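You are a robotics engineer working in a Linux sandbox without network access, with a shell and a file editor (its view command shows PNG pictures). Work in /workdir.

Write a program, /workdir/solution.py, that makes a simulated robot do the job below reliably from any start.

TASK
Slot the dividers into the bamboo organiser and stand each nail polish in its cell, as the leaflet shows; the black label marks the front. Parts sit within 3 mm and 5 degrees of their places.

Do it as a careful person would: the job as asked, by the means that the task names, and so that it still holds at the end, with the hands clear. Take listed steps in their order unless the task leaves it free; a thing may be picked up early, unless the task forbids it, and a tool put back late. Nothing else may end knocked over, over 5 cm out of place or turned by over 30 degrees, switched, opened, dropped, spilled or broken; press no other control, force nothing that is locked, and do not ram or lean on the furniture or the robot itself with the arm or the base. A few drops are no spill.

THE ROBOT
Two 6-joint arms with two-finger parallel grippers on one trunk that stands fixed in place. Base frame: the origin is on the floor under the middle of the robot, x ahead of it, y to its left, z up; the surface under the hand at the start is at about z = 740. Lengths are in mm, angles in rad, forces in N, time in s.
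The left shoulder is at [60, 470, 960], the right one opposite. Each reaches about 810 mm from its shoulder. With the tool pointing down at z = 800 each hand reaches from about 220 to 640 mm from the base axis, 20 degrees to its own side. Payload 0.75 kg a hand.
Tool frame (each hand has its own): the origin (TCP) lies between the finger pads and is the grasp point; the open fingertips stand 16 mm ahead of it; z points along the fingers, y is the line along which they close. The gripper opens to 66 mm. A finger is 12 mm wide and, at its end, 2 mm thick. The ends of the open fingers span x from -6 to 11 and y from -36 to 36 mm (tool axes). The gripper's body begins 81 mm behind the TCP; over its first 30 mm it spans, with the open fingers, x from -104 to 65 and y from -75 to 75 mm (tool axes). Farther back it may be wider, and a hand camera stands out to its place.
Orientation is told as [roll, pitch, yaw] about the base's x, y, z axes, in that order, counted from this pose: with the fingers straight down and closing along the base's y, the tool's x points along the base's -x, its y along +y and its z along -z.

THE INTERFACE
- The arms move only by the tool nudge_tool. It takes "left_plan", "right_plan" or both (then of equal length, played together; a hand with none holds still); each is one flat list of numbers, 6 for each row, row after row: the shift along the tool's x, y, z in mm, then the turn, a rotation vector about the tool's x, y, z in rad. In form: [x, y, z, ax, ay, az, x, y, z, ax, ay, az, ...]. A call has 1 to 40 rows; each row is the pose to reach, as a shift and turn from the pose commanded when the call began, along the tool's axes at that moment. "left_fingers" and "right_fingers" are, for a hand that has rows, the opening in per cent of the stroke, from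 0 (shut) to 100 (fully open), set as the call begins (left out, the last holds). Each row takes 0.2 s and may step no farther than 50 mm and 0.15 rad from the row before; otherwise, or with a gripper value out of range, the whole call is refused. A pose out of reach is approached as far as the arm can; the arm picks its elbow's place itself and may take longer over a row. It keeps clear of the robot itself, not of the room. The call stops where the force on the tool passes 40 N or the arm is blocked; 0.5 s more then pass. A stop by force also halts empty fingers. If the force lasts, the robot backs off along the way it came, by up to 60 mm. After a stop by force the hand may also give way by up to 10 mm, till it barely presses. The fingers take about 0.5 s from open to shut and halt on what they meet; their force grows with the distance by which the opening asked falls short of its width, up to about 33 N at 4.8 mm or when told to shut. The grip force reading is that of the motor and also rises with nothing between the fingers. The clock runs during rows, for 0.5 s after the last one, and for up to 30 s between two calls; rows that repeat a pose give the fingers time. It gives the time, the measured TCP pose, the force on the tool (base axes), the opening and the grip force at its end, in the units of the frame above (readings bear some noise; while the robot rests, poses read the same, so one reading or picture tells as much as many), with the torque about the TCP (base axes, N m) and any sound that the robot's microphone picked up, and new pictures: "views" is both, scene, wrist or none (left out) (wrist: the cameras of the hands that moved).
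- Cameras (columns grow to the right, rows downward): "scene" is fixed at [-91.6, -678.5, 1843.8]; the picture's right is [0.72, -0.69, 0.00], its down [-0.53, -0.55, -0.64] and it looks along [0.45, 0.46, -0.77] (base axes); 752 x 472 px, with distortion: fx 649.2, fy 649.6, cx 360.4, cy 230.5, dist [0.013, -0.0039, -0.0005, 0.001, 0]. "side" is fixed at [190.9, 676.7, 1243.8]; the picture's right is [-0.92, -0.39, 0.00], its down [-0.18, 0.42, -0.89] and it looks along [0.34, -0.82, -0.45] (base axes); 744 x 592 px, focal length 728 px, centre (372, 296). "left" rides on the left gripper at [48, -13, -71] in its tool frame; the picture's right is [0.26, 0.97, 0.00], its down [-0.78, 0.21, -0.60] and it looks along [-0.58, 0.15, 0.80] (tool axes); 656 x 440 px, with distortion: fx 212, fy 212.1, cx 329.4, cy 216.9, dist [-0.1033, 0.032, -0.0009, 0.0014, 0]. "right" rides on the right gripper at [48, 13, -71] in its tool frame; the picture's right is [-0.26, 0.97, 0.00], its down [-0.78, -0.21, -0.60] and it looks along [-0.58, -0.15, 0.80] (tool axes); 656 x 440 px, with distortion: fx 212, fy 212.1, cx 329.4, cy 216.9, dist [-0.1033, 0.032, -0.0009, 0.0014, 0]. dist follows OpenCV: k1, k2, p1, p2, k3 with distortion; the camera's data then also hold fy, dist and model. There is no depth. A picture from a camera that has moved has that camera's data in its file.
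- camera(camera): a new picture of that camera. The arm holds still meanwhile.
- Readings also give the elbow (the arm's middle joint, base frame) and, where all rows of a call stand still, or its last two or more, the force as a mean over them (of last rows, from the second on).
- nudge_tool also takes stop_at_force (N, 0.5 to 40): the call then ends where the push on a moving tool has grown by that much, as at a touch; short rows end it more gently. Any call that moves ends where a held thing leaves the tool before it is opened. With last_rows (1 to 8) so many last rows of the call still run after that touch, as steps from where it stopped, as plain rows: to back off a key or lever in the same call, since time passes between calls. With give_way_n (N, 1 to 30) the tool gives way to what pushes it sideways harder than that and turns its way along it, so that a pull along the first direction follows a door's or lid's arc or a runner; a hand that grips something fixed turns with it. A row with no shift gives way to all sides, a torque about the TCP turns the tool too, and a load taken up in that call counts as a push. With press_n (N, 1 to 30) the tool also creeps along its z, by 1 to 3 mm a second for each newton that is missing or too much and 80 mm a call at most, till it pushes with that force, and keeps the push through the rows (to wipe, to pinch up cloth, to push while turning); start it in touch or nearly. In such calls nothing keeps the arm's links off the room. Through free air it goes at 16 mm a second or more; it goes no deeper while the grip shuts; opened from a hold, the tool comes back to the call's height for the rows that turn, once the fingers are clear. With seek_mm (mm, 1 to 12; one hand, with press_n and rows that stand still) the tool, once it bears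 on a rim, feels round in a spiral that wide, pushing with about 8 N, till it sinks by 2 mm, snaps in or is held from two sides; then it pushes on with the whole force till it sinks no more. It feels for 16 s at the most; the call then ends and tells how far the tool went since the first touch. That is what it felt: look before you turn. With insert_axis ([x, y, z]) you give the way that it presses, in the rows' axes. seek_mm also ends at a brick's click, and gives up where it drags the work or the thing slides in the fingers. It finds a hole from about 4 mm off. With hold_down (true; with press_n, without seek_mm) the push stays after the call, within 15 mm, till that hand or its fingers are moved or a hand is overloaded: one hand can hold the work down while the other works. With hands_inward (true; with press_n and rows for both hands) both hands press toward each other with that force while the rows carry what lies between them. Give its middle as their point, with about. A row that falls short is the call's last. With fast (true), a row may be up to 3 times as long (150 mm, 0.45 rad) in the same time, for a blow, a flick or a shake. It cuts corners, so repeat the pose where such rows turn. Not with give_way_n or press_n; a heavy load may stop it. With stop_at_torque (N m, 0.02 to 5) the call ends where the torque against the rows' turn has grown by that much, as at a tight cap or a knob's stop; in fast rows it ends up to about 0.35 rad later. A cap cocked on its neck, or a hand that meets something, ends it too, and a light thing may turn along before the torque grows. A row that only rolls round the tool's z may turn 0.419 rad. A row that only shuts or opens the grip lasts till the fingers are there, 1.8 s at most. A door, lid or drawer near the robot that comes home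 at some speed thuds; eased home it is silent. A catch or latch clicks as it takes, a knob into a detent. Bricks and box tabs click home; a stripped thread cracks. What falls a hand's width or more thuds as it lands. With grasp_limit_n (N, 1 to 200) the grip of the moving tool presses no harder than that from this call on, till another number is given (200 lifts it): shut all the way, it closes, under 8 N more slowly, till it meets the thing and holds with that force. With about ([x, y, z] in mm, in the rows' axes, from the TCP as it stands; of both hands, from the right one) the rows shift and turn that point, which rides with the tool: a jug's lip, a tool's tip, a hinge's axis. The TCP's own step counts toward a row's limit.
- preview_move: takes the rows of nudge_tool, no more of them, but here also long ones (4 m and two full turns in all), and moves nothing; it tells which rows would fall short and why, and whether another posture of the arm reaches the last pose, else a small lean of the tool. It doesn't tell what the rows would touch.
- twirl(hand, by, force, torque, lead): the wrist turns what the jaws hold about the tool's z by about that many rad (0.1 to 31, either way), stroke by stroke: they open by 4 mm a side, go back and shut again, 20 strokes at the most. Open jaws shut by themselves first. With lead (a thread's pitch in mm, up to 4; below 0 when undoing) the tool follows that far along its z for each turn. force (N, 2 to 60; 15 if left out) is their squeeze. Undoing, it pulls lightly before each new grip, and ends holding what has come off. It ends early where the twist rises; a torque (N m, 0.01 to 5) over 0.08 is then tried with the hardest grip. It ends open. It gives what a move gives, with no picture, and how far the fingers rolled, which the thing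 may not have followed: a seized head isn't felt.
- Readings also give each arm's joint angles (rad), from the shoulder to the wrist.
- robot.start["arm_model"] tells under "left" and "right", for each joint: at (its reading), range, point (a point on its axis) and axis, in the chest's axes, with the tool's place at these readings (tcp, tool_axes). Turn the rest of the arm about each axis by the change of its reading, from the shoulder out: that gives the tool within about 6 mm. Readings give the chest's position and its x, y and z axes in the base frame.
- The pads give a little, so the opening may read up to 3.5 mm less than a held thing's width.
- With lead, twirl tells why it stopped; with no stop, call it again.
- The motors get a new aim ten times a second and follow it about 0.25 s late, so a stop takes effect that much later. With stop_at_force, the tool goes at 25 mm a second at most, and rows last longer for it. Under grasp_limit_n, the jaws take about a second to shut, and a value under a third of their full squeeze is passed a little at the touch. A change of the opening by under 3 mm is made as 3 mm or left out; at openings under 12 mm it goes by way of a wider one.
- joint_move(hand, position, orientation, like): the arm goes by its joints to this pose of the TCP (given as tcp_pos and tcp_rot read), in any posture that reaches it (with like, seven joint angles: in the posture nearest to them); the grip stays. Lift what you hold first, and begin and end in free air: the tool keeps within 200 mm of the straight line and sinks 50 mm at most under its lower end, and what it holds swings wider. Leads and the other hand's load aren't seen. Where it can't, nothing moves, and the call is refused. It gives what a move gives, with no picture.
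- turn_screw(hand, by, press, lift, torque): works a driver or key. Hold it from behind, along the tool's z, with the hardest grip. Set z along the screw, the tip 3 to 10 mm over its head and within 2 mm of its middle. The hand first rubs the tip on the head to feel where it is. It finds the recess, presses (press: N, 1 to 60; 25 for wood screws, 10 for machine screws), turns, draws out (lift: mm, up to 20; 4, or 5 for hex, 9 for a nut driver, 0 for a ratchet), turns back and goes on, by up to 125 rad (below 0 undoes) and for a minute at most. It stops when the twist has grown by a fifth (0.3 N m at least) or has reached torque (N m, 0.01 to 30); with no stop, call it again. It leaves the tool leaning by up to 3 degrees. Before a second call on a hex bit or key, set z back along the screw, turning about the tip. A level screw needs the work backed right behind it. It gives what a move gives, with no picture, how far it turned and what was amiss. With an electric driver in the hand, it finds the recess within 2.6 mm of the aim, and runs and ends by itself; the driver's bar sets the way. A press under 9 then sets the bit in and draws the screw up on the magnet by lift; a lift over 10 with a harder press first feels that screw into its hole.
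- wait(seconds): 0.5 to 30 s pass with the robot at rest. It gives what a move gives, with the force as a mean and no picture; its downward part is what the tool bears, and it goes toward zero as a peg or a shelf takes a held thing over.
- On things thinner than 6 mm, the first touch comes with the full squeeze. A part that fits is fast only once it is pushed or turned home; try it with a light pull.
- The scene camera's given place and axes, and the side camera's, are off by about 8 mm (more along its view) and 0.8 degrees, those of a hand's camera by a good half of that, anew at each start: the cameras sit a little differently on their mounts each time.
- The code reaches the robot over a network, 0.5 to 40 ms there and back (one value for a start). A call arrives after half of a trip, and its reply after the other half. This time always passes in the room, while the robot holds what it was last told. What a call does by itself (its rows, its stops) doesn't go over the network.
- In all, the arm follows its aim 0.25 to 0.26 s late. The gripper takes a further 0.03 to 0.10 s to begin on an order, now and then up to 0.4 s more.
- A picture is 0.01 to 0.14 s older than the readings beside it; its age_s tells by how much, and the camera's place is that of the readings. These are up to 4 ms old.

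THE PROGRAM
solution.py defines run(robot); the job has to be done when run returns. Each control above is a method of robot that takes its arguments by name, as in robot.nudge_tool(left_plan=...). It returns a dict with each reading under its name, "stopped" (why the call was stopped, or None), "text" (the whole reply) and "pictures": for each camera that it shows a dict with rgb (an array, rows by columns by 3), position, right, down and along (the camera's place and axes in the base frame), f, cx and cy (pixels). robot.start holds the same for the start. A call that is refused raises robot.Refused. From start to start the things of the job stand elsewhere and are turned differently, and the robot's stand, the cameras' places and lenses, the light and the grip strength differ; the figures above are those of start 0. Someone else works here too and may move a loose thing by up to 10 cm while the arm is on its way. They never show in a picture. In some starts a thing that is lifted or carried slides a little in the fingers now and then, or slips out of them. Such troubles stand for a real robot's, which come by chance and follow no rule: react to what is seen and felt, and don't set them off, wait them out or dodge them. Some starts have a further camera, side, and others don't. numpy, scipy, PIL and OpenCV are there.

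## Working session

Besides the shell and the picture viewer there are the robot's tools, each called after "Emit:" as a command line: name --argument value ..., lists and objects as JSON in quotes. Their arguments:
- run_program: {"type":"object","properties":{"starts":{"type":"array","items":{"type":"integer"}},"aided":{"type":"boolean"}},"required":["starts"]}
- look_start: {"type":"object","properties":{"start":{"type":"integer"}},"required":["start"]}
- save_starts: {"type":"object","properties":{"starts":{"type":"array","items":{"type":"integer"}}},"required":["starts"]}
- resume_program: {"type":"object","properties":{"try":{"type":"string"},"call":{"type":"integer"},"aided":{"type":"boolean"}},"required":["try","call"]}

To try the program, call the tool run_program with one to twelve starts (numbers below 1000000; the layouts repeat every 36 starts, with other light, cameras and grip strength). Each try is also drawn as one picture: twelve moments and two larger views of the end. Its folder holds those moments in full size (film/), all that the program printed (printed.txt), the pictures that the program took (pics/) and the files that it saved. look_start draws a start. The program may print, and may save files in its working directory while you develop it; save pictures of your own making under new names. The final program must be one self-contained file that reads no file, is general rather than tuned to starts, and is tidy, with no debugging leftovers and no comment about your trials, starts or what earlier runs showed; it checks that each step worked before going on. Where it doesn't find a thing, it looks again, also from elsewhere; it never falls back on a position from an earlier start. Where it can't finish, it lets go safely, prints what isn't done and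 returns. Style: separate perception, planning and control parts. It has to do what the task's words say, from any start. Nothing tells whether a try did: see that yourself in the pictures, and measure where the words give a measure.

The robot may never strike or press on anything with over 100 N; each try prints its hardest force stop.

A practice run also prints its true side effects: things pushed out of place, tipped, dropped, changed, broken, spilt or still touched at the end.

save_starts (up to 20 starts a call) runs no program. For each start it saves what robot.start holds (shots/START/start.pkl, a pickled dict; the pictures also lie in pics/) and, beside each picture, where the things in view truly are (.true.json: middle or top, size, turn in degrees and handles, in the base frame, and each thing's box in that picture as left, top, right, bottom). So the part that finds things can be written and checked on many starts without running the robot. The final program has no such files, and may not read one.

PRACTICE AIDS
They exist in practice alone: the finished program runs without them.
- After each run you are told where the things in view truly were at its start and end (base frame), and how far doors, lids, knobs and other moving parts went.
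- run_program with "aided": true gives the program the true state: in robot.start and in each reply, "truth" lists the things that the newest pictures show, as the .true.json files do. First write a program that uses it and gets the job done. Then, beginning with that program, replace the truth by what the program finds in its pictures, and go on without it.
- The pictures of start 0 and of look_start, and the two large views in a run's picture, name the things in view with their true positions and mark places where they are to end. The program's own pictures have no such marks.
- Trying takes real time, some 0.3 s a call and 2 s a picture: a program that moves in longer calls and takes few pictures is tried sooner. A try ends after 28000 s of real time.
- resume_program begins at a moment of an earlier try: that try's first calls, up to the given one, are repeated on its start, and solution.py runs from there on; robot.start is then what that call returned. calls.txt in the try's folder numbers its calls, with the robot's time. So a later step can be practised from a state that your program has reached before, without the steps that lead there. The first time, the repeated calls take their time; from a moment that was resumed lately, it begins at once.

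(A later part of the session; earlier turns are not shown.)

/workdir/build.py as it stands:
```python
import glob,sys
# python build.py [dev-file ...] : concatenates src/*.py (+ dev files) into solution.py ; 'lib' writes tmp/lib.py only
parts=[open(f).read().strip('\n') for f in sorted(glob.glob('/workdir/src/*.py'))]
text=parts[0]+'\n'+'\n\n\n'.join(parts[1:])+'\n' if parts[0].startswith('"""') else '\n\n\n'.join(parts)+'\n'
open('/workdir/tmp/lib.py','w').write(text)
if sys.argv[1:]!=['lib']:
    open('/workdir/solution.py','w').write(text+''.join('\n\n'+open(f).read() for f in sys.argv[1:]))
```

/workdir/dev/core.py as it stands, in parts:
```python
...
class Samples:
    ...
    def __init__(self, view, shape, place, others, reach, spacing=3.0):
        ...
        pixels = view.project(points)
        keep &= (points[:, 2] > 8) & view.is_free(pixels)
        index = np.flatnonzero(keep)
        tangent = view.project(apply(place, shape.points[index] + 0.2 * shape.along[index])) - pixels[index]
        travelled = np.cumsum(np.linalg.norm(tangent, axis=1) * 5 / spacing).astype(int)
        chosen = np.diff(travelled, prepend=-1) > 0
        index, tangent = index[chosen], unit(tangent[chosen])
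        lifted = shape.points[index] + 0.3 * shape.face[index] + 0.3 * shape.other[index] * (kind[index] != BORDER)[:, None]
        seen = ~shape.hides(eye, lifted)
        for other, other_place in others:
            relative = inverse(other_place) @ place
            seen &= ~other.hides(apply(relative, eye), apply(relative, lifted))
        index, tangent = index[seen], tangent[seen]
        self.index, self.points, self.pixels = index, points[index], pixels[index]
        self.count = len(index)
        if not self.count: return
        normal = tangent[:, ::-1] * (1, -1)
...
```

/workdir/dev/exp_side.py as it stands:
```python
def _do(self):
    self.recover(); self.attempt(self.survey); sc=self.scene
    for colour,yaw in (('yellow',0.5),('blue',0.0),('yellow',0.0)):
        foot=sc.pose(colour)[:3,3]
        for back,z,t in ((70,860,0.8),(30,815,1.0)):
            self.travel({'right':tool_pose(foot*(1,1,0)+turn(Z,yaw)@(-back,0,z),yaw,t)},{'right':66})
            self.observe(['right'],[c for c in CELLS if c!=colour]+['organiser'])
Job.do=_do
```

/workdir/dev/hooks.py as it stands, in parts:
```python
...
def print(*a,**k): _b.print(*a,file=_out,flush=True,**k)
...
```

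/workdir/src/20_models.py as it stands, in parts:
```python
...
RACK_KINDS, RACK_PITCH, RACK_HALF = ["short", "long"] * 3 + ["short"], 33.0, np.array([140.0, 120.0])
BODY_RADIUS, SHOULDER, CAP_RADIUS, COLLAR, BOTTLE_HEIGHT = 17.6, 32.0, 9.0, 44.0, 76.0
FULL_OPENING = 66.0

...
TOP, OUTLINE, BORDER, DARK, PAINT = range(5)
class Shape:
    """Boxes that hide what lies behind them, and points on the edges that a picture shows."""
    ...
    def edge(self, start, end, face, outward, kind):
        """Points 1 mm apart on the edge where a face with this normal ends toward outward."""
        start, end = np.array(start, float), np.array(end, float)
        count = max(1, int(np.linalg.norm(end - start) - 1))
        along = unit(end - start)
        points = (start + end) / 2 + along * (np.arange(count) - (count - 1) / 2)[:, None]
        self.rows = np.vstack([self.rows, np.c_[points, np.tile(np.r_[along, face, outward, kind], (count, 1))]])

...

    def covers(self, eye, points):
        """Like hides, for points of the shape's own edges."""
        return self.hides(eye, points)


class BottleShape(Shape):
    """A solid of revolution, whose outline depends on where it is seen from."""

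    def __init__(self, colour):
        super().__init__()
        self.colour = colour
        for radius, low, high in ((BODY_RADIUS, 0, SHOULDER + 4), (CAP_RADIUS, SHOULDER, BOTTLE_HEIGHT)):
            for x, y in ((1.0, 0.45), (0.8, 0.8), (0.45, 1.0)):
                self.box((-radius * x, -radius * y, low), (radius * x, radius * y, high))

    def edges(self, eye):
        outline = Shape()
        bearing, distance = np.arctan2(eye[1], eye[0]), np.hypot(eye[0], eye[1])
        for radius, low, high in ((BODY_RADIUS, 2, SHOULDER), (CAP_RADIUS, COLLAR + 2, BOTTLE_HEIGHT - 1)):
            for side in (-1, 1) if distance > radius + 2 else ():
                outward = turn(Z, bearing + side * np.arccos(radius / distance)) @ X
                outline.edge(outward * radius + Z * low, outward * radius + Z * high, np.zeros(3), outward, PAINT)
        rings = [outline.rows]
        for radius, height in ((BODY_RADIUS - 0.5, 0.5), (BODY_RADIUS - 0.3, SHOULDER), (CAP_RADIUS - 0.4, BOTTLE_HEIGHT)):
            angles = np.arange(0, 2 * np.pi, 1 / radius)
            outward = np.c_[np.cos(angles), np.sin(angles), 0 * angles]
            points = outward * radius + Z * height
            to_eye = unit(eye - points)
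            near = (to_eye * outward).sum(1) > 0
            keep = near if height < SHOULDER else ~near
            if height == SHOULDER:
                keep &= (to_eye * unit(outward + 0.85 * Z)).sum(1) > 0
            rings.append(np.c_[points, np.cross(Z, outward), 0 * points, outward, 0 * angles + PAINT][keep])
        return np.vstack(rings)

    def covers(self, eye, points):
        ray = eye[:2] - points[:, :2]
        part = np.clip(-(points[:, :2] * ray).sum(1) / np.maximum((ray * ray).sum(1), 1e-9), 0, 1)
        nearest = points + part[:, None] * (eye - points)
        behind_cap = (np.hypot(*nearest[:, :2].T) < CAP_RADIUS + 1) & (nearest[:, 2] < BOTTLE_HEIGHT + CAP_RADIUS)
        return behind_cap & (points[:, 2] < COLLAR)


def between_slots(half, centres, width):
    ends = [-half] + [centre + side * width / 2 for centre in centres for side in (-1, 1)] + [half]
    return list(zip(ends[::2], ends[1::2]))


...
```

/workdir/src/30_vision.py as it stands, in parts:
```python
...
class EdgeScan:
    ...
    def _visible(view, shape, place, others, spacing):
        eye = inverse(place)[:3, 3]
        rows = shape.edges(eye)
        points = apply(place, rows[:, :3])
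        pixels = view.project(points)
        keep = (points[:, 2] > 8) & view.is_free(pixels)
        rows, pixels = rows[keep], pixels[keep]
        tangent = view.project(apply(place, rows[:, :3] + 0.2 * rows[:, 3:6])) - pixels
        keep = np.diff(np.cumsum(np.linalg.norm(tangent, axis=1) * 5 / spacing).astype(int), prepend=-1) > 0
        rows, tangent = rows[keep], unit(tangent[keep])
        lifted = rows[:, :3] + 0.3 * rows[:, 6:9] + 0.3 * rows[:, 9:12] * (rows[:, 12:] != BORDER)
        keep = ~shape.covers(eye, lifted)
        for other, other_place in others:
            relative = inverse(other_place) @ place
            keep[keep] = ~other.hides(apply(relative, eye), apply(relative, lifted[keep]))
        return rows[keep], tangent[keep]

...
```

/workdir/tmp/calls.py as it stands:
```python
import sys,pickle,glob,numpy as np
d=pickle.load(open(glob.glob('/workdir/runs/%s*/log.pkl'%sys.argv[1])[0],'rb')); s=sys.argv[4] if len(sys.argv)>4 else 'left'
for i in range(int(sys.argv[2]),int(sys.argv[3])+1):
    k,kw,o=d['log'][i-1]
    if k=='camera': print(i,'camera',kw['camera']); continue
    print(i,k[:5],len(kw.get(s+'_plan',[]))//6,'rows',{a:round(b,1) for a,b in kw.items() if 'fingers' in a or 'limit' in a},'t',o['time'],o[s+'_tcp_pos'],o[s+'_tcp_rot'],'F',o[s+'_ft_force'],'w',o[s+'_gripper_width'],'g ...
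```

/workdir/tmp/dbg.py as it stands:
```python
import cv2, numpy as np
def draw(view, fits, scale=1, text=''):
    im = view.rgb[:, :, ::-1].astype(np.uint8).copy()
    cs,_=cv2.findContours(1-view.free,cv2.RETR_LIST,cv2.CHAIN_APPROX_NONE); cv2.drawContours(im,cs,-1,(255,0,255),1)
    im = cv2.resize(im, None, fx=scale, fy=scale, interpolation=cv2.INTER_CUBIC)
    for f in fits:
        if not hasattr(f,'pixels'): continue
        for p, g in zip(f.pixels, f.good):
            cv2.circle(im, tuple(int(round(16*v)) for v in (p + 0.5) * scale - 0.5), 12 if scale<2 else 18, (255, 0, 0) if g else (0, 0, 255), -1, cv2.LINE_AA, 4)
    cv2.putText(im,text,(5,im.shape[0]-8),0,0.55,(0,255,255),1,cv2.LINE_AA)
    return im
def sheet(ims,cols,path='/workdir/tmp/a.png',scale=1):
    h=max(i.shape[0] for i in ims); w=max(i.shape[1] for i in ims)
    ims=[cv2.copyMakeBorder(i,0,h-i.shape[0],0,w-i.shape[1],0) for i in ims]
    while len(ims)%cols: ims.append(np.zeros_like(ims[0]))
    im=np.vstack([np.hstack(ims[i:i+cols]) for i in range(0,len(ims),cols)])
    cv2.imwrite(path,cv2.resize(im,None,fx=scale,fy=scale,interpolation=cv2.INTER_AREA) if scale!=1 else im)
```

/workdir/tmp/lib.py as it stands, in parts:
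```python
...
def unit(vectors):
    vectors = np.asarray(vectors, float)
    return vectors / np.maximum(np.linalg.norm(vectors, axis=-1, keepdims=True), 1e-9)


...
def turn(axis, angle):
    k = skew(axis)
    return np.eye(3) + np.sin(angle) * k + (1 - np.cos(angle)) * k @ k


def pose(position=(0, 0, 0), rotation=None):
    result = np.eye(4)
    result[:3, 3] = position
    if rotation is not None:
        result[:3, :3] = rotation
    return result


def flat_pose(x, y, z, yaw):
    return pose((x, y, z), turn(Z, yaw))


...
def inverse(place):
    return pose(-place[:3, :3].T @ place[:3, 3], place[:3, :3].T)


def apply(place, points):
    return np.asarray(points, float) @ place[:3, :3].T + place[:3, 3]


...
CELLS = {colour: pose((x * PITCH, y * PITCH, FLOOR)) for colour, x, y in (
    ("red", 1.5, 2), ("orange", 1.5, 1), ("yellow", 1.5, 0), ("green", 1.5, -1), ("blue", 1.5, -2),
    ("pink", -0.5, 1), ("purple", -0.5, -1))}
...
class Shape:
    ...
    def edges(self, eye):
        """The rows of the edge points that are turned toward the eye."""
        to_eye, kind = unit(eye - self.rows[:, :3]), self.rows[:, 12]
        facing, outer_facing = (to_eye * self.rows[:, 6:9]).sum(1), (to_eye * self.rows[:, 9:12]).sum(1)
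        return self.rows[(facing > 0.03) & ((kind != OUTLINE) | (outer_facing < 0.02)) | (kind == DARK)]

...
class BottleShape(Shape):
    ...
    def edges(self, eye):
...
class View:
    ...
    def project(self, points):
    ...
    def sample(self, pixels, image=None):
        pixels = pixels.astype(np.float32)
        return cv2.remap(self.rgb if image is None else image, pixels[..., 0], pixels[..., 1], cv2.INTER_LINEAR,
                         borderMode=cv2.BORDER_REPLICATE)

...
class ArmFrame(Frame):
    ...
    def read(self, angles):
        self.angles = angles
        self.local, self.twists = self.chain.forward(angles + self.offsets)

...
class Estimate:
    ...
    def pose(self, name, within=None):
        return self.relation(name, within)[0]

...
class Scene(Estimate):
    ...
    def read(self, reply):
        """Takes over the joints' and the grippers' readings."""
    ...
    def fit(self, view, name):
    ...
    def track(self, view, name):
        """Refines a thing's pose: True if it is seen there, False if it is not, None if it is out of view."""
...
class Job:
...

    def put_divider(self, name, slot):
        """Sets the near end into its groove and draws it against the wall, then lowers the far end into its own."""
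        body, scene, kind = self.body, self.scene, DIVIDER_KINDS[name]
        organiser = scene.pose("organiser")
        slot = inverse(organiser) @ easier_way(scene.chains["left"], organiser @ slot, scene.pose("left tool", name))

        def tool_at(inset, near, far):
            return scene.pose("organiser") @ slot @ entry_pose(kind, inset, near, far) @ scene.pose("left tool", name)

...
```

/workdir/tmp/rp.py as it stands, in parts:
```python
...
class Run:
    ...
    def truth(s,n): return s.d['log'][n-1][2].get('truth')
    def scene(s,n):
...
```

Emit:
run_program --starts '[3]' --aided true

```text
start 3: the program ran to its end; ended at 18 s after 7 calls; force stops 0; side effects: none; picture: runs/019_start3/film.png
truly, at the start (base frame, mm): long divider middle [562.0, 332.0, 765.0], turned -1.0 degrees; long divider middle [561.0, 266.0, 765.0], turned -1.0 degrees; long divider middle [560.0, 200.0, 765.0], turned -1.0 degrees; short divider middle [562.0, 365.0, 765.0], turned -1.0 degrees; short divider middle [561.0, 299.0, 765.0], turned -1.0 degrees; short divider middle [560.0, 233.0, 765.0], turned -1.0 degrees; short divider middle [559.0, 167.0, 765.0], turned -1.0 degrees; nail polish bottle middle [592.0, -337.0, 784.0], turned -90.0 degrees; nail polish bottle middle [528.0, -263.0, 784.0], turned -90.0 degrees; nail polish bottle middle [464.0, -337.0, 784.0], turned -90.0 degrees; nail polish bottle middle [656.0, -263.0, 784.0], turned -90.0 degrees; nail polish bottle middle [464.0, -263.0, 784.0], turned -90.0 degrees; nail polish bottle middle [528.0, -337.0, 784.0], turned -90.0 degrees; nail polish bottle middle [592.0, -263.0, 784.0], turned -90.0 degrees
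truly, at the end (base frame, mm): long divider middle [562.0, 332.0, 765.0], turned -1.0 degrees; long divider middle [561.0, 266.0, 765.0], turned -1.0 degrees; long divider middle [560.0, 200.0, 765.0], turned -1.0 degrees; short divider middle [562.0, 365.0, 765.0], turned -1.0 degrees; short divider middle [561.0, 299.0, 765.0], turned -1.0 degrees; short divider middle [560.0, 233.0, 765.0], turned -1.0 degrees; short divider middle [559.0, 167.0, 765.0], turned -1.0 degrees; nail polish bottle middle [592.0, -337.0, 784.0], turned -90.0 degrees; nail polish bottle middle [528.0, -263.0, 784.0], turned -90.0 degrees; nail polish bottle middle [464.0, -337.0, 784.0], turned -90.0 degrees; nail polish bottle middle [656.0, -263.0, 784.0], turned -90.0 degrees; nail polish bottle middle [464.0, -263.0, 784.0], turned -90.0 degrees; nail polish bottle middle [528.0, -337.0, 784.0], turned -90.0 degrees; nail polish bottle middle [592.0, -263.0, 784.0], turned -90.0 degrees; white tray middle [560.0, -300.0, 745.0], turned -90.0 degrees; divider tray middle [561.0, 266.0, 749.0], turned -91.0 degrees
[7] TROUBLE the right hand cannot reach [ 446. -353.  815.]
Not done: the right hand cannot reach [ 446. -353.  815.]
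calls 7 looks 3 real 14 cpu 4
```

```bash
cd /workdir; sed -i "s/(('yellow',0.5),('blue',0.0),('yellow',0.0))/(('yellow',None),('blue',None))/; s/foot=sc.pose(colour)\[:3,3\]/foot=sc.pose(colour)[:3,3]; yaw=heading(sc.chains['right'],foot)/; s/((70,860,0.8),(30,815,1.0))/((60,850,0.7),(45,825,0.85),(35,805,0.95))/" dev/exp_side.py; python build.py dev/exp_side.py dev/hooks.py
```

```text
(no output)
```

Emit:
run_program --starts '[2]' --aided true

```text
start 2: the program ran to its end; ended at 31 s after 17 calls; force stops 0; side effects: none; picture: runs/020_start2/film.png
truly, at the start (base frame, mm): long divider middle [605.0, 421.0, 765.0], turned -2.0 degrees; long divider middle [603.0, 355.0, 765.0], turned -2.0 degrees; long divider middle [601.0, 289.0, 765.0], turned -2.0 degrees; short divider middle [606.0, 454.0, 765.0], turned -2.0 degrees; short divider middle [604.0, 388.0, 765.0], turned -2.0 degrees; short divider middle [602.0, 322.0, 765.0], turned -2.0 degrees; short divider middle [600.0, 256.0, 765.0], turned -2.0 degrees; nail polish bottle middle [642.0, -237.0, 784.0], turned -90.0 degrees; nail polish bottle middle [578.0, -163.0, 784.0], turned -90.0 degrees; nail polish bottle middle [514.0, -237.0, 784.0], turned -90.0 degrees; nail polish bottle middle [706.0, -163.0, 784.0], turned -90.0 degrees; nail polish bottle middle [514.0, -163.0, 784.0], turned -90.0 degrees; nail polish bottle middle [578.0, -237.0, 784.0], turned -90.0 degrees; nail polish bottle middle [642.0, -163.0, 784.0], turned -90.0 degrees; bamboo organiser middle [590.0, 60.0, 763.0], turned -90.0 degrees; divider tray middle [603.0, 355.0, 749.0], turned -92.0 degrees
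truly, at the end (base frame, mm): long divider middle [605.0, 421.0, 765.0], turned -2.0 degrees; long divider middle [603.0, 355.0, 765.0], turned -2.0 degrees; long divider middle [601.0, 289.0, 765.0], turned -2.0 degrees; short divider middle [606.0, 454.0, 765.0], turned -2.0 degrees; short divider middle [604.0, 388.0, 765.0], turned -2.0 degrees; short divider middle [602.0, 322.0, 765.0], turned -2.0 degrees; short divider middle [600.0, 256.0, 765.0], turned -2.0 degrees; nail polish bottle middle [642.0, -237.0, 784.0], turned -90.0 degrees; nail polish bottle middle [578.0, -163.0, 784.0], turned -90.0 degrees; nail polish bottle middle [514.0, -237.0, 784.0], turned -90.0 degrees; nail polish bottle middle [706.0, -163.0, 784.0], turned -90.0 degrees; nail polish bottle middle [514.0, -163.0, 784.0], turned -90.0 degrees; nail polish bottle middle [578.0, -237.0, 784.0], turned -90.0 degrees; nail polish bottle middle [642.0, -163.0, 784.0], turned -90.0 degrees; white tray middle [610.0, -200.0, 745.0], turned -90.0 degrees; bamboo organiser middle [590.0, 60.0, 763.0], turned -90.0 degrees
calls 17 looks 8 real 26 cpu 5
```

```bash
cd /workdir/tmp; cat > t6.py <<'E'
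from rp import *
r=Run('020'); print(r.order); ims=[]
for n,c in ((11,'yellow'),(17,'blue'),(15,'blue')):
    sc,v=r.scene(n); 
    for k in CELLS:
        sc.track(v,k)
    B=sc.pose(c); cam=sc.pose(v.camera); print(B[:3,3],cam[:3,3])
    d=unit((B[:3,3]-cam[:3,3])*(1,1,0)); a=np.cross(Z,d); D=np.linalg.norm((B[:3,3]-cam[:3,3])[:2]); print(D)
    u,z=np.meshgrid(np.arange(-25,25,0.1),np.arange(88,-6,-0.1))
    P=B[:3,3]+u[...,None]*a+z[...,None]*Z
    im=v.sample(v.project(apply(inverse(cam),P)))[:,:,::-1].clip(0,255).astype(np.uint8).copy()
    for k in range(0,90,5): cv2.line(im,(0,880-10*k),(30 if k%10 else 50,880-10*k),(0,0,255),1); cv2.putText(im,str(k),(0,878-10*k),0,0.4,(0,0,255))
    for k in range(-20,21,5): cv2.line(im,(250+10*k,0),(250+10*k,20),(0,0,255),1)
    f=sc.fit(v,c)
    rows=sc.shapes[c].edges(inverse(B)[:3,3]*0+apply(inverse(B),cam[:3,3])); W=apply(B,rows[:,:3]); ray=W-cam[:3,3]; Q=cam[:3,3]+ray*(D/(ray@d))[:,None]-B[:3,3]
    for q in Q: cv2.circle(im,(int(250+10*q@a),int(880-10*q[2])),1,(0,255,0),-1)
    ims.append(im)
sheet(ims,3)
E
python t6.py
```

```text
[4, 5, 7, 9, 11, 13, 15, 17]
[ 513.64 -238.24  746.62] [ 390.7  -286.26  806.99]
131.99240053881203
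[ 512.35 -163.78  747.46] [ 398.11 -227.7   806.4 ]
130.9091324182423
[ 513.43 -162.78  746.82] [ 390.97 -236.13  835.66]
142.74225321802626
```

View /workdir/tmp/a.png

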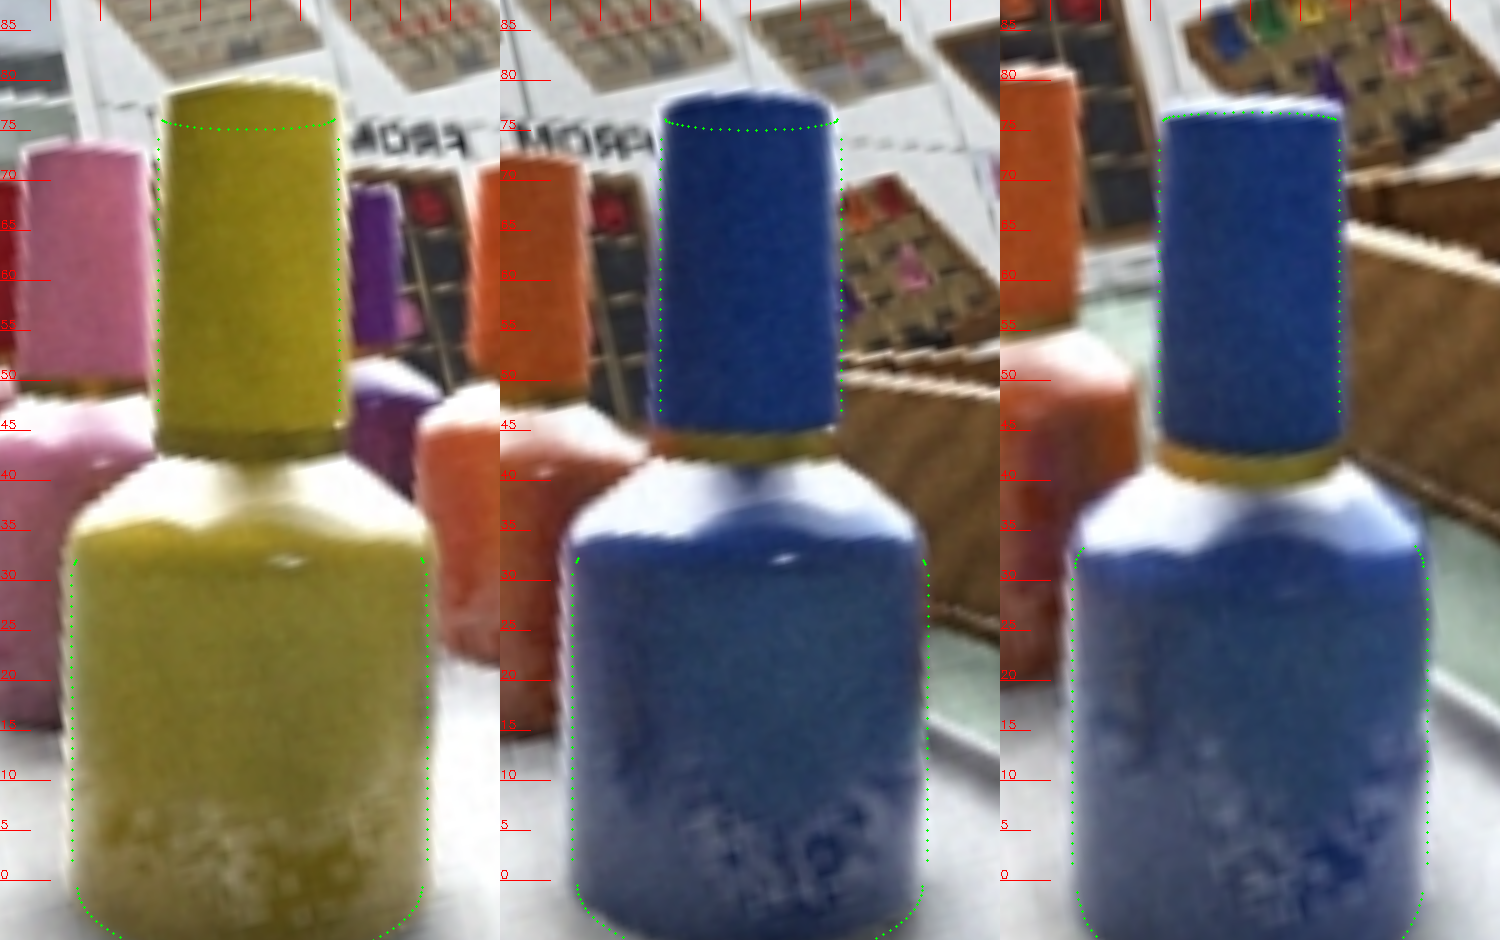

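```bash
cd /workdir && python - <<'E'
p='src/20_models.py'; s=open(p).read()
s=s.replace("BODY_RADIUS, SHOULDER, CAP_RADIUS, COLLAR, BOTTLE_HEIGHT = 17.6, 32.0, 9.0, 44.0, 76.0\n",
"BODY_RADIUS, CAP_RADIUS, BOTTLE_HEIGHT = 18.0, 9.0, 78.0\nBOTTLE_PROFILE = np.array([(0, 0.3), (17.9, 0.3), (17.9, 33.5), (16.7, 36.3), (9.7, 42), (8.4, 77.8), (0, 77.9)])\n")
a=s.index('class BottleShape'); b=s.index('def between_slots')
s=s[:a]+'''class BottleShape(Shape):
    """A solid of revolution, whose outline depends on where it is seen from."""

    def __init__(self, colour):
        super().__init__()
        self.colour = colour

    def edges(self, eye):
        outline, rings = Shape(), []
        bearing, distance = np.arctan2(eye[1], eye[0]), np.hypot(eye[0], eye[1])
        normals = unit(np.diff(BOTTLE_PROFILE, axis=0)[:, ::-1] * (1, -1))
        for start, end, (out, up) in zip(BOTTLE_PROFILE[1:-2], BOTTLE_PROFILE[2:-1], normals[1:-1]):
            cosine = (start[0] * out + (start[1] - eye[2]) * up) / (out * distance + 1e-9)
            for side in (-1, 1) if abs(cosine) < 0.95 else ():
                radial = turn(Z, bearing + side * np.arccos(cosine)) @ X
                outline.edge(radial * start[0] + Z * start[1], radial * end[0] + Z * end[1], 0 * Z, radial * out + Z * up, PAINT)
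        for (radius, height), below, above in zip(BOTTLE_PROFILE[1:-1], normals, normals[1:]):
            angles = np.arange(0, 2 * np.pi, 1 / radius)
            radial = np.c_[np.cos(angles), np.sin(angles), 0 * angles]
            points, faces = radial * radius + Z * height, [radial * out + Z * up for out, up in (below, above)]
            seen = [((eye - points) * face).sum(1) > 0 for face in faces]
            keep = (seen[0] != seen[1]) | seen[1] & (height > BOTTLE_HEIGHT - 1) & (unit(eye - Z * height)[2] > 0.3)
            outward = np.where((seen[0] & seen[1])[:, None], radial, unit(faces[0] + faces[1]))
            rings.append(np.c_[points, np.cross(Z, radial), 0 * points, outward, 0 * angles + PAINT][keep])
        return np.vstack([outline.rows] + rings)

    def hides(self, eye, points):
        way = unit(eye - points)
        nearest = np.clip(((Z * BOTTLE_HEIGHT / 2 - points) * way).sum(1), 40, np.linalg.norm(eye - points, axis=1))
        samples = points[:, None] + way[:, None] * (nearest[:, None] + np.arange(-39, 42, 2.0))[..., None]
        return (np.hypot(samples[..., 0], samples[..., 1]) < np.interp(samples[..., 2], *BOTTLE_PROFILE[1:-1].T[::-1], 0, 0)).any(1)


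'''+s[b:]
s=s.replace('''
    def covers(self, eye, points):
        """Like hides, for points of the shape's own edges."""
        return self.hides(eye, points)
''','')
open(p,'w').write(s)
p='src/30_vision.py'; s=open(p).read()
s=s.replace("shape.covers(","shape.hides(")
open(p,'w').write(s)
E
grep -n "SHOULDER\b\|COLLAR" src/*.py; python build.py lib; cd tmp; cat > t7.py <<'E'
from rp import *
import re
def versus(sc,T,n):
    org=[t for t in T if 'organiser' in t['name']][0]; O=flat_pose(*org['centre'][:2],740,np.radians(org['yaw']+90))
    w=apply(O,apply(sc.pose(n,'organiser'),Z*39)); t=min([t for t in T if 'bottle' in t['name']],key=lambda t:np.linalg.norm(t['centre']-w)); return t['centre']-w
def cases(name):
    r=Run(name); txt=open(r.dir+'/dbg.txt').read().split('\n'); out=[]; col=None
    for l in txt:
        m=re.match(r'\[(\d+)\] t=\d+ put_bottle (\w+)',l)
        if m:
            n=int(m[1]); ls=[k for k in r.order if k>n][:4]
            if len(ls)==4 and [r.looks[k][1] for k in ls]==['left','right','left','right']: out.append((r,m[2],ls))
    return out
if __name__=='__main__':
  ims=[]
  for name in ('018_start1','018_start3'):
    E=[];S=[]
    for r,c,ls in cases(name)[:11]:
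        sc,v0=r.scene(ls[0]); v1=r.scene(ls[1])[1]
        for v in (v0,v1): sc.track(v,'organiser')
        sh=[]
        for v in (v0,v1):
            f=sc.fit(v,c); sh.append(f.share); sc.track(v,c)
        if len(ims)<3 or name[-1]=='3' and len(ims)<9 and len(ims)>=6: ims.append(draw(v1,[f],2)[100:700,360:960])
        e1=versus(sc,r.truth(ls[1]),c)
        sc,v0=r.scene(ls[2]); v1=r.scene(ls[3])[1]
        for v in (v0,v1):
            sc.track(v,'organiser'); f=sc.fit(v,c); sh.append(f.share); sc.track(v,c)
        if 3<=len(ims)<6 and name[-1]=='1' or name[-1]=='3' and len(ims)>=9 and len(ims)<12: ims.append(draw(v1,[f],2)[0:600,360:960])
        E.append(np.r_[e1,versus(sc,r.truth(ls[3]),c)]); S.append(sh)
    print(name,'mean',np.mean(E,0),'sd',np.std(E,0),'share',np.mean(S,0),np.min(S,0))
  sheet(ims,4,scale=0.6)
E
python t7.py
```

```text
018_start1 mean [-0.05 -0.31 -1.05 -0.28 -0.46 -0.08] sd [0.59 0.48 0.73 0.6  0.55 0.05] share [0.89 0.85 0.79 0.81] [0.7  0.81 0.65 0.73]
018_start3 mean [-0.03  0.49 -1.27 -0.49  0.43 -0.08] sd [0.46 0.49 0.22 0.34 0.36 0.08] share [0.92 0.8  0.84 0.78] [0.82 0.72 0.75 0.71]
```

View /workdir/tmp/a.png

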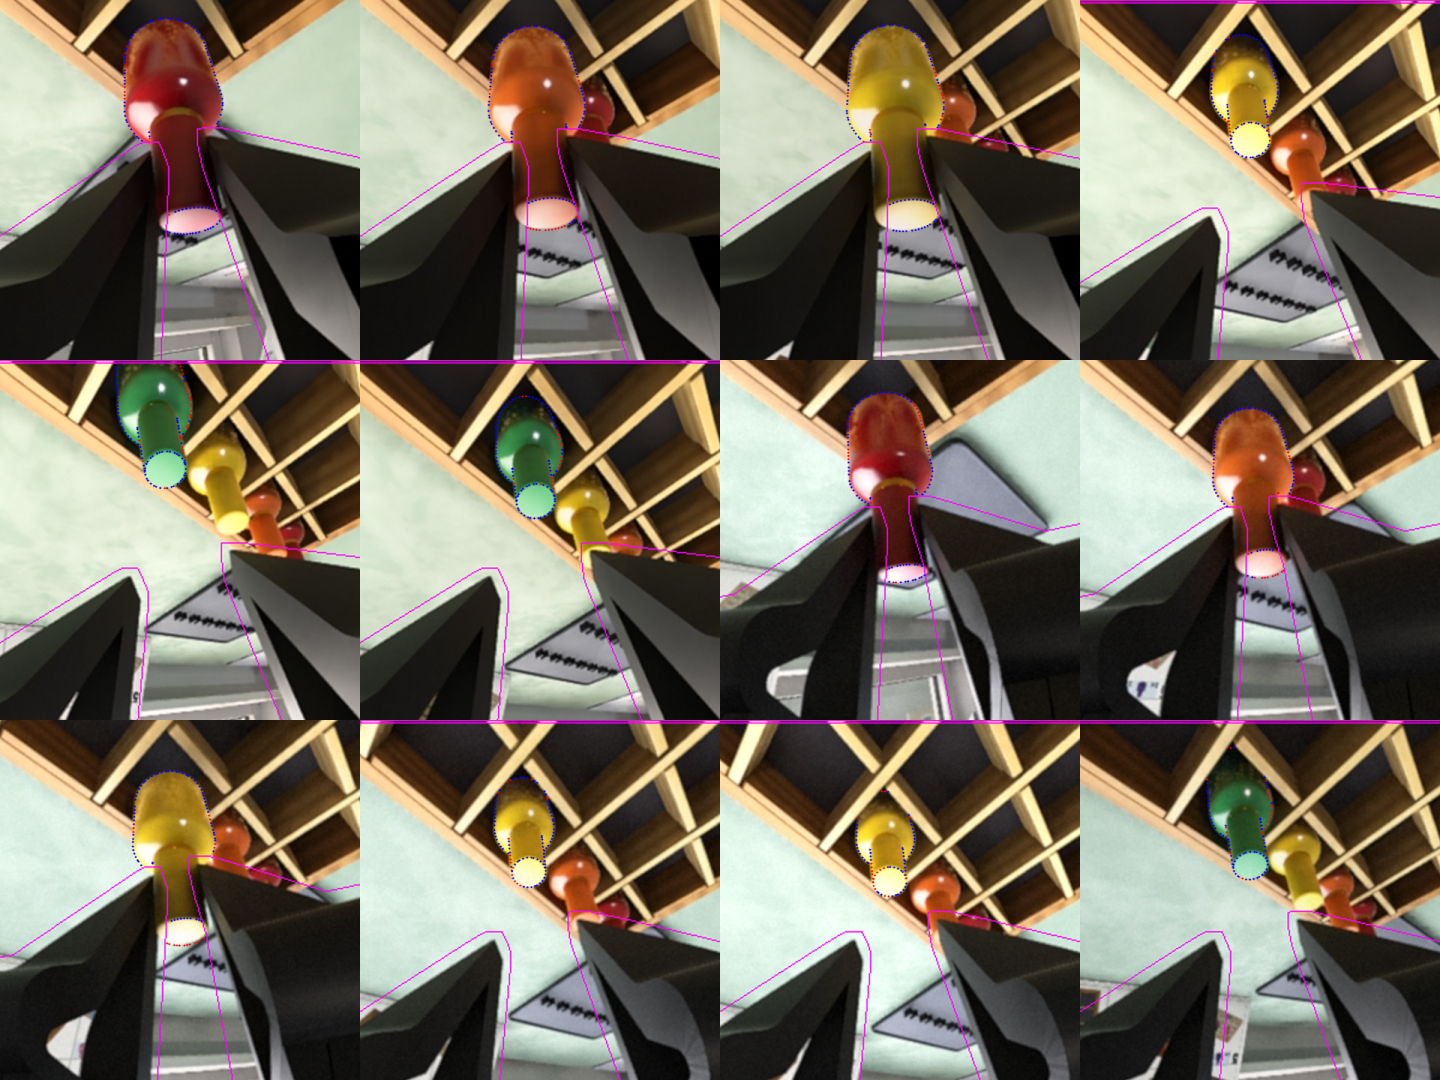

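```bash
cd /workdir; grep -h "along\|TROUBLE\|t=.*put_div" runs/018_start3/dbg.txt | cut -c1-90 | sed 's/      put_divider/ /; s/ F \[.*//' | awk '{ if ($0 ~ /^\[/) printf "\n%s", $0; else printf " |%s", $0}' | sed 's/  */ /g; s/along/a/g; s/side/s/g; s/up/u/g' | head -20; echo; grep -h "along\|TROUBLE\|t=.*put_div" runs/018_start1/dbg.txt | cut -c1-90 | sed 's/      put_divider/ /; s/ F \[.*//' | awk '{ if ($0 ~ /^\[/) printf "\n%s", $0; else printf " |%s", $0}' | sed 's/  */ /g; s/along/a/g; s/side/s/g; s/up/u/g' | head -8; echo; python tmp/calls.py 018_start3 264 268 right | cut -c1-220; sed -n '/^.267. TROUBLE/,+12p' runs/018_start3/dbg.txt | cut -c1-170
```

```text
[27] t=52 put_divider divider 2 | a 3.2 s [ 0.2 -0. ] u [22.4 45. ] | a 1.1 s [-1.6 -3.8] u [-12.2 4. ] | a -0.9 s [-1.7 -1.9] u [-10.6 2.6] | a -0.8 s [-1.3 0.3] u [-10.7 -10.9] | is_seated a -0.2 s [-0.5 -0.4] u [-40.4 -40.4]
[53] t=98 put_divider divider 4 | a 2.2 s [1.3 0.8] u [20. 42.4] | a 0.3 s [-0.4 -0.7] u [-9.3 4.7] | a -0.7 s [-0.4 -1.6] u [-8.8 4.3] | a 0.2 s [0.5 0.9] u [-10.4 -8.7] | is_seated a 0.3 s [-0.1 0.4] u [-40.1 -39.7]
[79] t=143 put_divider divider 6 | a 2.8 s [ 1.8 -0.5] u [20.4 44.1] | a 0.5 s [ 0.3 -1.2] u [-11.1 5.3] | a -0.1 s [-0.6 -2.5] u [-10.2 4.4] | a 1.3 s [0.2 2.5] u [-17.7 0.7]
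[92] TROUBLE a long divider does not find its second groove
[93] t=168 put_divider divider 6 | a 4.1 s [-1. -2.] u [22.9 42.8] | a 0.0 s [-0.1 3.6] u [-5. 2.9] | a 0.7 s [-0. 1.] u [-9.9 4.7] | a -0.1 s [ 0.5 -0.7] u [-9.9 -8. ] | is_seated a 1.4 s [-0.1 0.8] u [-39.9 -38.8]
[119] t=208 put_divider divider 1 | a -0.0 s [2. 1.4] u [23.9 43.2] | a 3.7 s [0.3 1. ] u [-11.4 10.1] | a 0.4 s [0.7 2.1] u [-8.8 5.1] | a 0.2 s [-0.8 -1.4] u [-14.5 -0.8]
[132] TROUBLE a short divider does not find its second groove
[133] t=230 put_divider divider 1 | a 1.7 s [-0.1 -1.9] u [22.8 40.3] | a 0.8 s [0.4 0.2] u [-12.6 4.1] | a -0.1 s [-0.5 -1.3] u [-8.9 5.5] | a -1.5 s [0.3 0.1] u [-12. -6.3] | is_seated a -1.7 s [ 0.4 -0.3] u [-40. -39.3]
[159] t=268 put_divider divider 3 | a 3.1 s [-2.7 -3.3] u [22.6 44.1] | a -0.1 s [0.2 0.2] u [-4.9 -0.4] | a -1.2 s [0. 0.7] u [-8.3 4.1] | a -1.4 s [-0.4 -0.3] u [-9.8 -8.1] | is_seated a -0.4 s [-0.9 -0.8] u [-39.7 -39.5]
[185] t=311 put_divider divider 5 | a -3.0 s [3.4 3.2] u [29.3 31.3]
[189] TROUBLE a short divider is not over its slot
[190] t=320 put_divider divider 5 | a 2.5 s [-1.2 -1. ] u [26.2 40.7] | a 0.9 s [0.1 0.2] u [-12.3 8.5] | a -1.5 s [0. 2.2] u [-9.7 3.6] | a -1.7 s [ 0.4 -0.5] u [-10.9 -7.1] | is_seated a -1.5 s [ 0.1 -0.9] u [-39.5 -39.4]
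[216] t=360 put_divider divider 7 | a 1.3 s [0.7 0.1] u [26.5 29. ]
[220] TROUBLE a short divider is not over its slot
[221] t=371 put_divider divider 7 | a -1.2 s [-1.3 0. ] u [26.6 40.7] | a 4.2 s [0.9 0.8] u [-10.2 3.6] | a -0.2 s [-0.4 -1. ] u [-10.3 1.6] | a -1.4 s [-0.3 -0.6] u [-9.6 -7.5] | is_seated a 0.4 s [-1.2 -1.6] u [-39.9 -39. ]
[267] TROUBLE the orange bottle slipped out of the fingers
[310] TROUBLE the yellow bottle is not in the middle of its cell
[364] TROUBLE the green bottle is not in the middle of its cell
[404] TROUBLE the blue bottle is not in the middle of its cell


[30] t=60 put_divider divider 2 | a 3.9 s [ 1.4 -0.2] u [23.3 44.6] | a 1.7 s [-0.5 -0.2] u [-10.4 6.7] | a -1.2 s [-2. -1.] u [-9.5 3.2] | a -0.3 s [-0.8 0.2] u [-11.6 -11.6] | is_seated a 0.2 s [-0.5 0.3] u [-40.4 -39.8]
[56] t=105 put_divider divider 4 | a 4.0 s [ 0.5 -0.6] u [18.1 39.7] | a 0.9 s [0.4 0.5] u [-11. 7.2] | a -0.1 s [-0.9 -0.4] u [-9.4 4.9] | a -0.2 s [ 0. -0.8] u [-11.5 -5.8] | is_seated a -0.0 s [0.4 0.2] u [-40.4 -40. ]
[82] t=152 put_divider divider 6 | a 5.1 s [ 1.7 -0.1] u [20.4 46. ] | a 0.8 s [-0.2 -1.1] u [-7.9 4.4] | a 0.7 s [-0.4 -1.3] u [-7.2 7.5] | a 0.3 s [0.2 0. ] u [-7.9 -7.2] | is_seated a -0.2 s [-0.9 -1.1] u [-39.8 -40.1]
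[108] t=198 put_divider divider 1 | a 1.7 s [ 2.1 -0.1] u [25.2 46.2] | a 3.8 s [1.2 1.6] u [-12.7 9.6] | a -1.8 s [1.3 1. ] u [-9.2 5.1] | a -1.7 s [ 0.2 -0.5] u [ -8.4 -10.2] | is_seated a -0.7 s [-0.1 -1. ] u [-40.5 -39.1]
[134] t=240 put_divider divider 3 | a 0.9 s [-0.2 0.6] u [24.6 41.2] | a 3.1 s [1. 1.8] u [-12.1 9.5] | a -1.5 s [-0.2 -0.3] u [-7.9 6.2] | a -1.4 s [-0.1 -0.6] u [-8.8 -8.8] | is_seated a -0.5 s [-0.2 0. ] u [-40.8 -40.1]
[160] t=284 put_divider divider 5 | a 1.2 s [1.3 1.7] u [22.1 41.3] | a 2.8 s [-0.2 0.8] u [-11. 9.8] | a -1.3 s [0.5 0.9] u [-10.3 3.4] | a -1.9 s [0.8 0.1] u [-10.1 -9.8] | is_seated a -0.6 s [0. 0.6] u [-40.1 -40. ]
[186] t=329 put_divider divider 7 | a 2.1 s [-0.8 -1.1] u [24.4 42.4] | a 1.7 s [0.6 1.1] u [-12.7 6. ] | a -1.6 s [0.8 1.9] u [-12.3 1.2] | a -1.8 s [ 0.6 -1. ] u [-12.1 -10.3] | is_seated a -0.5 s [-0.9 -0.7] u [-39.7 -39.8]

264 nudge 6 rows {} t 438.9 [526.8, -265.4, 825.9] [-0.023, -0.305, 0.459] F [3.6, 0.9, 5.6] w 44.2 g 0.1  []
265 nudge 4 rows {} t 440.2 [526.4, -266.4, 813.6] [-0.021, -0.306, 0.457] F [2.9, 1.7, 4.7] w 44.2 g 0.0  []
266 nudge 4 rows {'right_fingers': 0.0} t 441.6 [526.9, -266.3, 813.4] [-0.021, -0.309, 0.457] F [-0.5, 0.1, 7.3] w 17.2 g 33.1  []
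267 nudge 28 rows {} t 443.6 [525.5, -270.2, 891.0] [-0.019, -0.298, 0.458] F [4.9, 2.5, 1.8] w 0.0 g 23.9 stopped in row 5 (right hand): the held thing left the tool; the comma []
268 joint 0 rows {} t 444.3 [525.4, -270.2, 890.9] [-0.017, -0.299, 0.457] F [4.8, 2.3, 1.8] w 0.0 g 23.6  []
[267] TROUBLE the orange bottle slipped out of the fingers
[267] t=444 recover
   [270] right: orae 0.76/71 s1.0 
[270] t=445 take_bottle orange
   [272] right: orae 0.75/83 s1.7 
   [274] right: orae 0.73/100 s1.4 
[277] t=453 put_bottle orange
   [280] left : orgr 0.88/789 s1.1 
   [281] right: orgr 0.90/1051 s1.0 
   [280] left : orae 0.84/25 s0.8 | orae true-est [-0.7  0.5 -1.6] tilt 0
   [281] right: orae 0.71/77 s1.4 | orae true-est [-0.4  0.4 -1. ] tilt 0
      put_bottle  orange [-0.5  0.4  6.5]
      put_bottle  orange [1.1 2.1 1.6]
```

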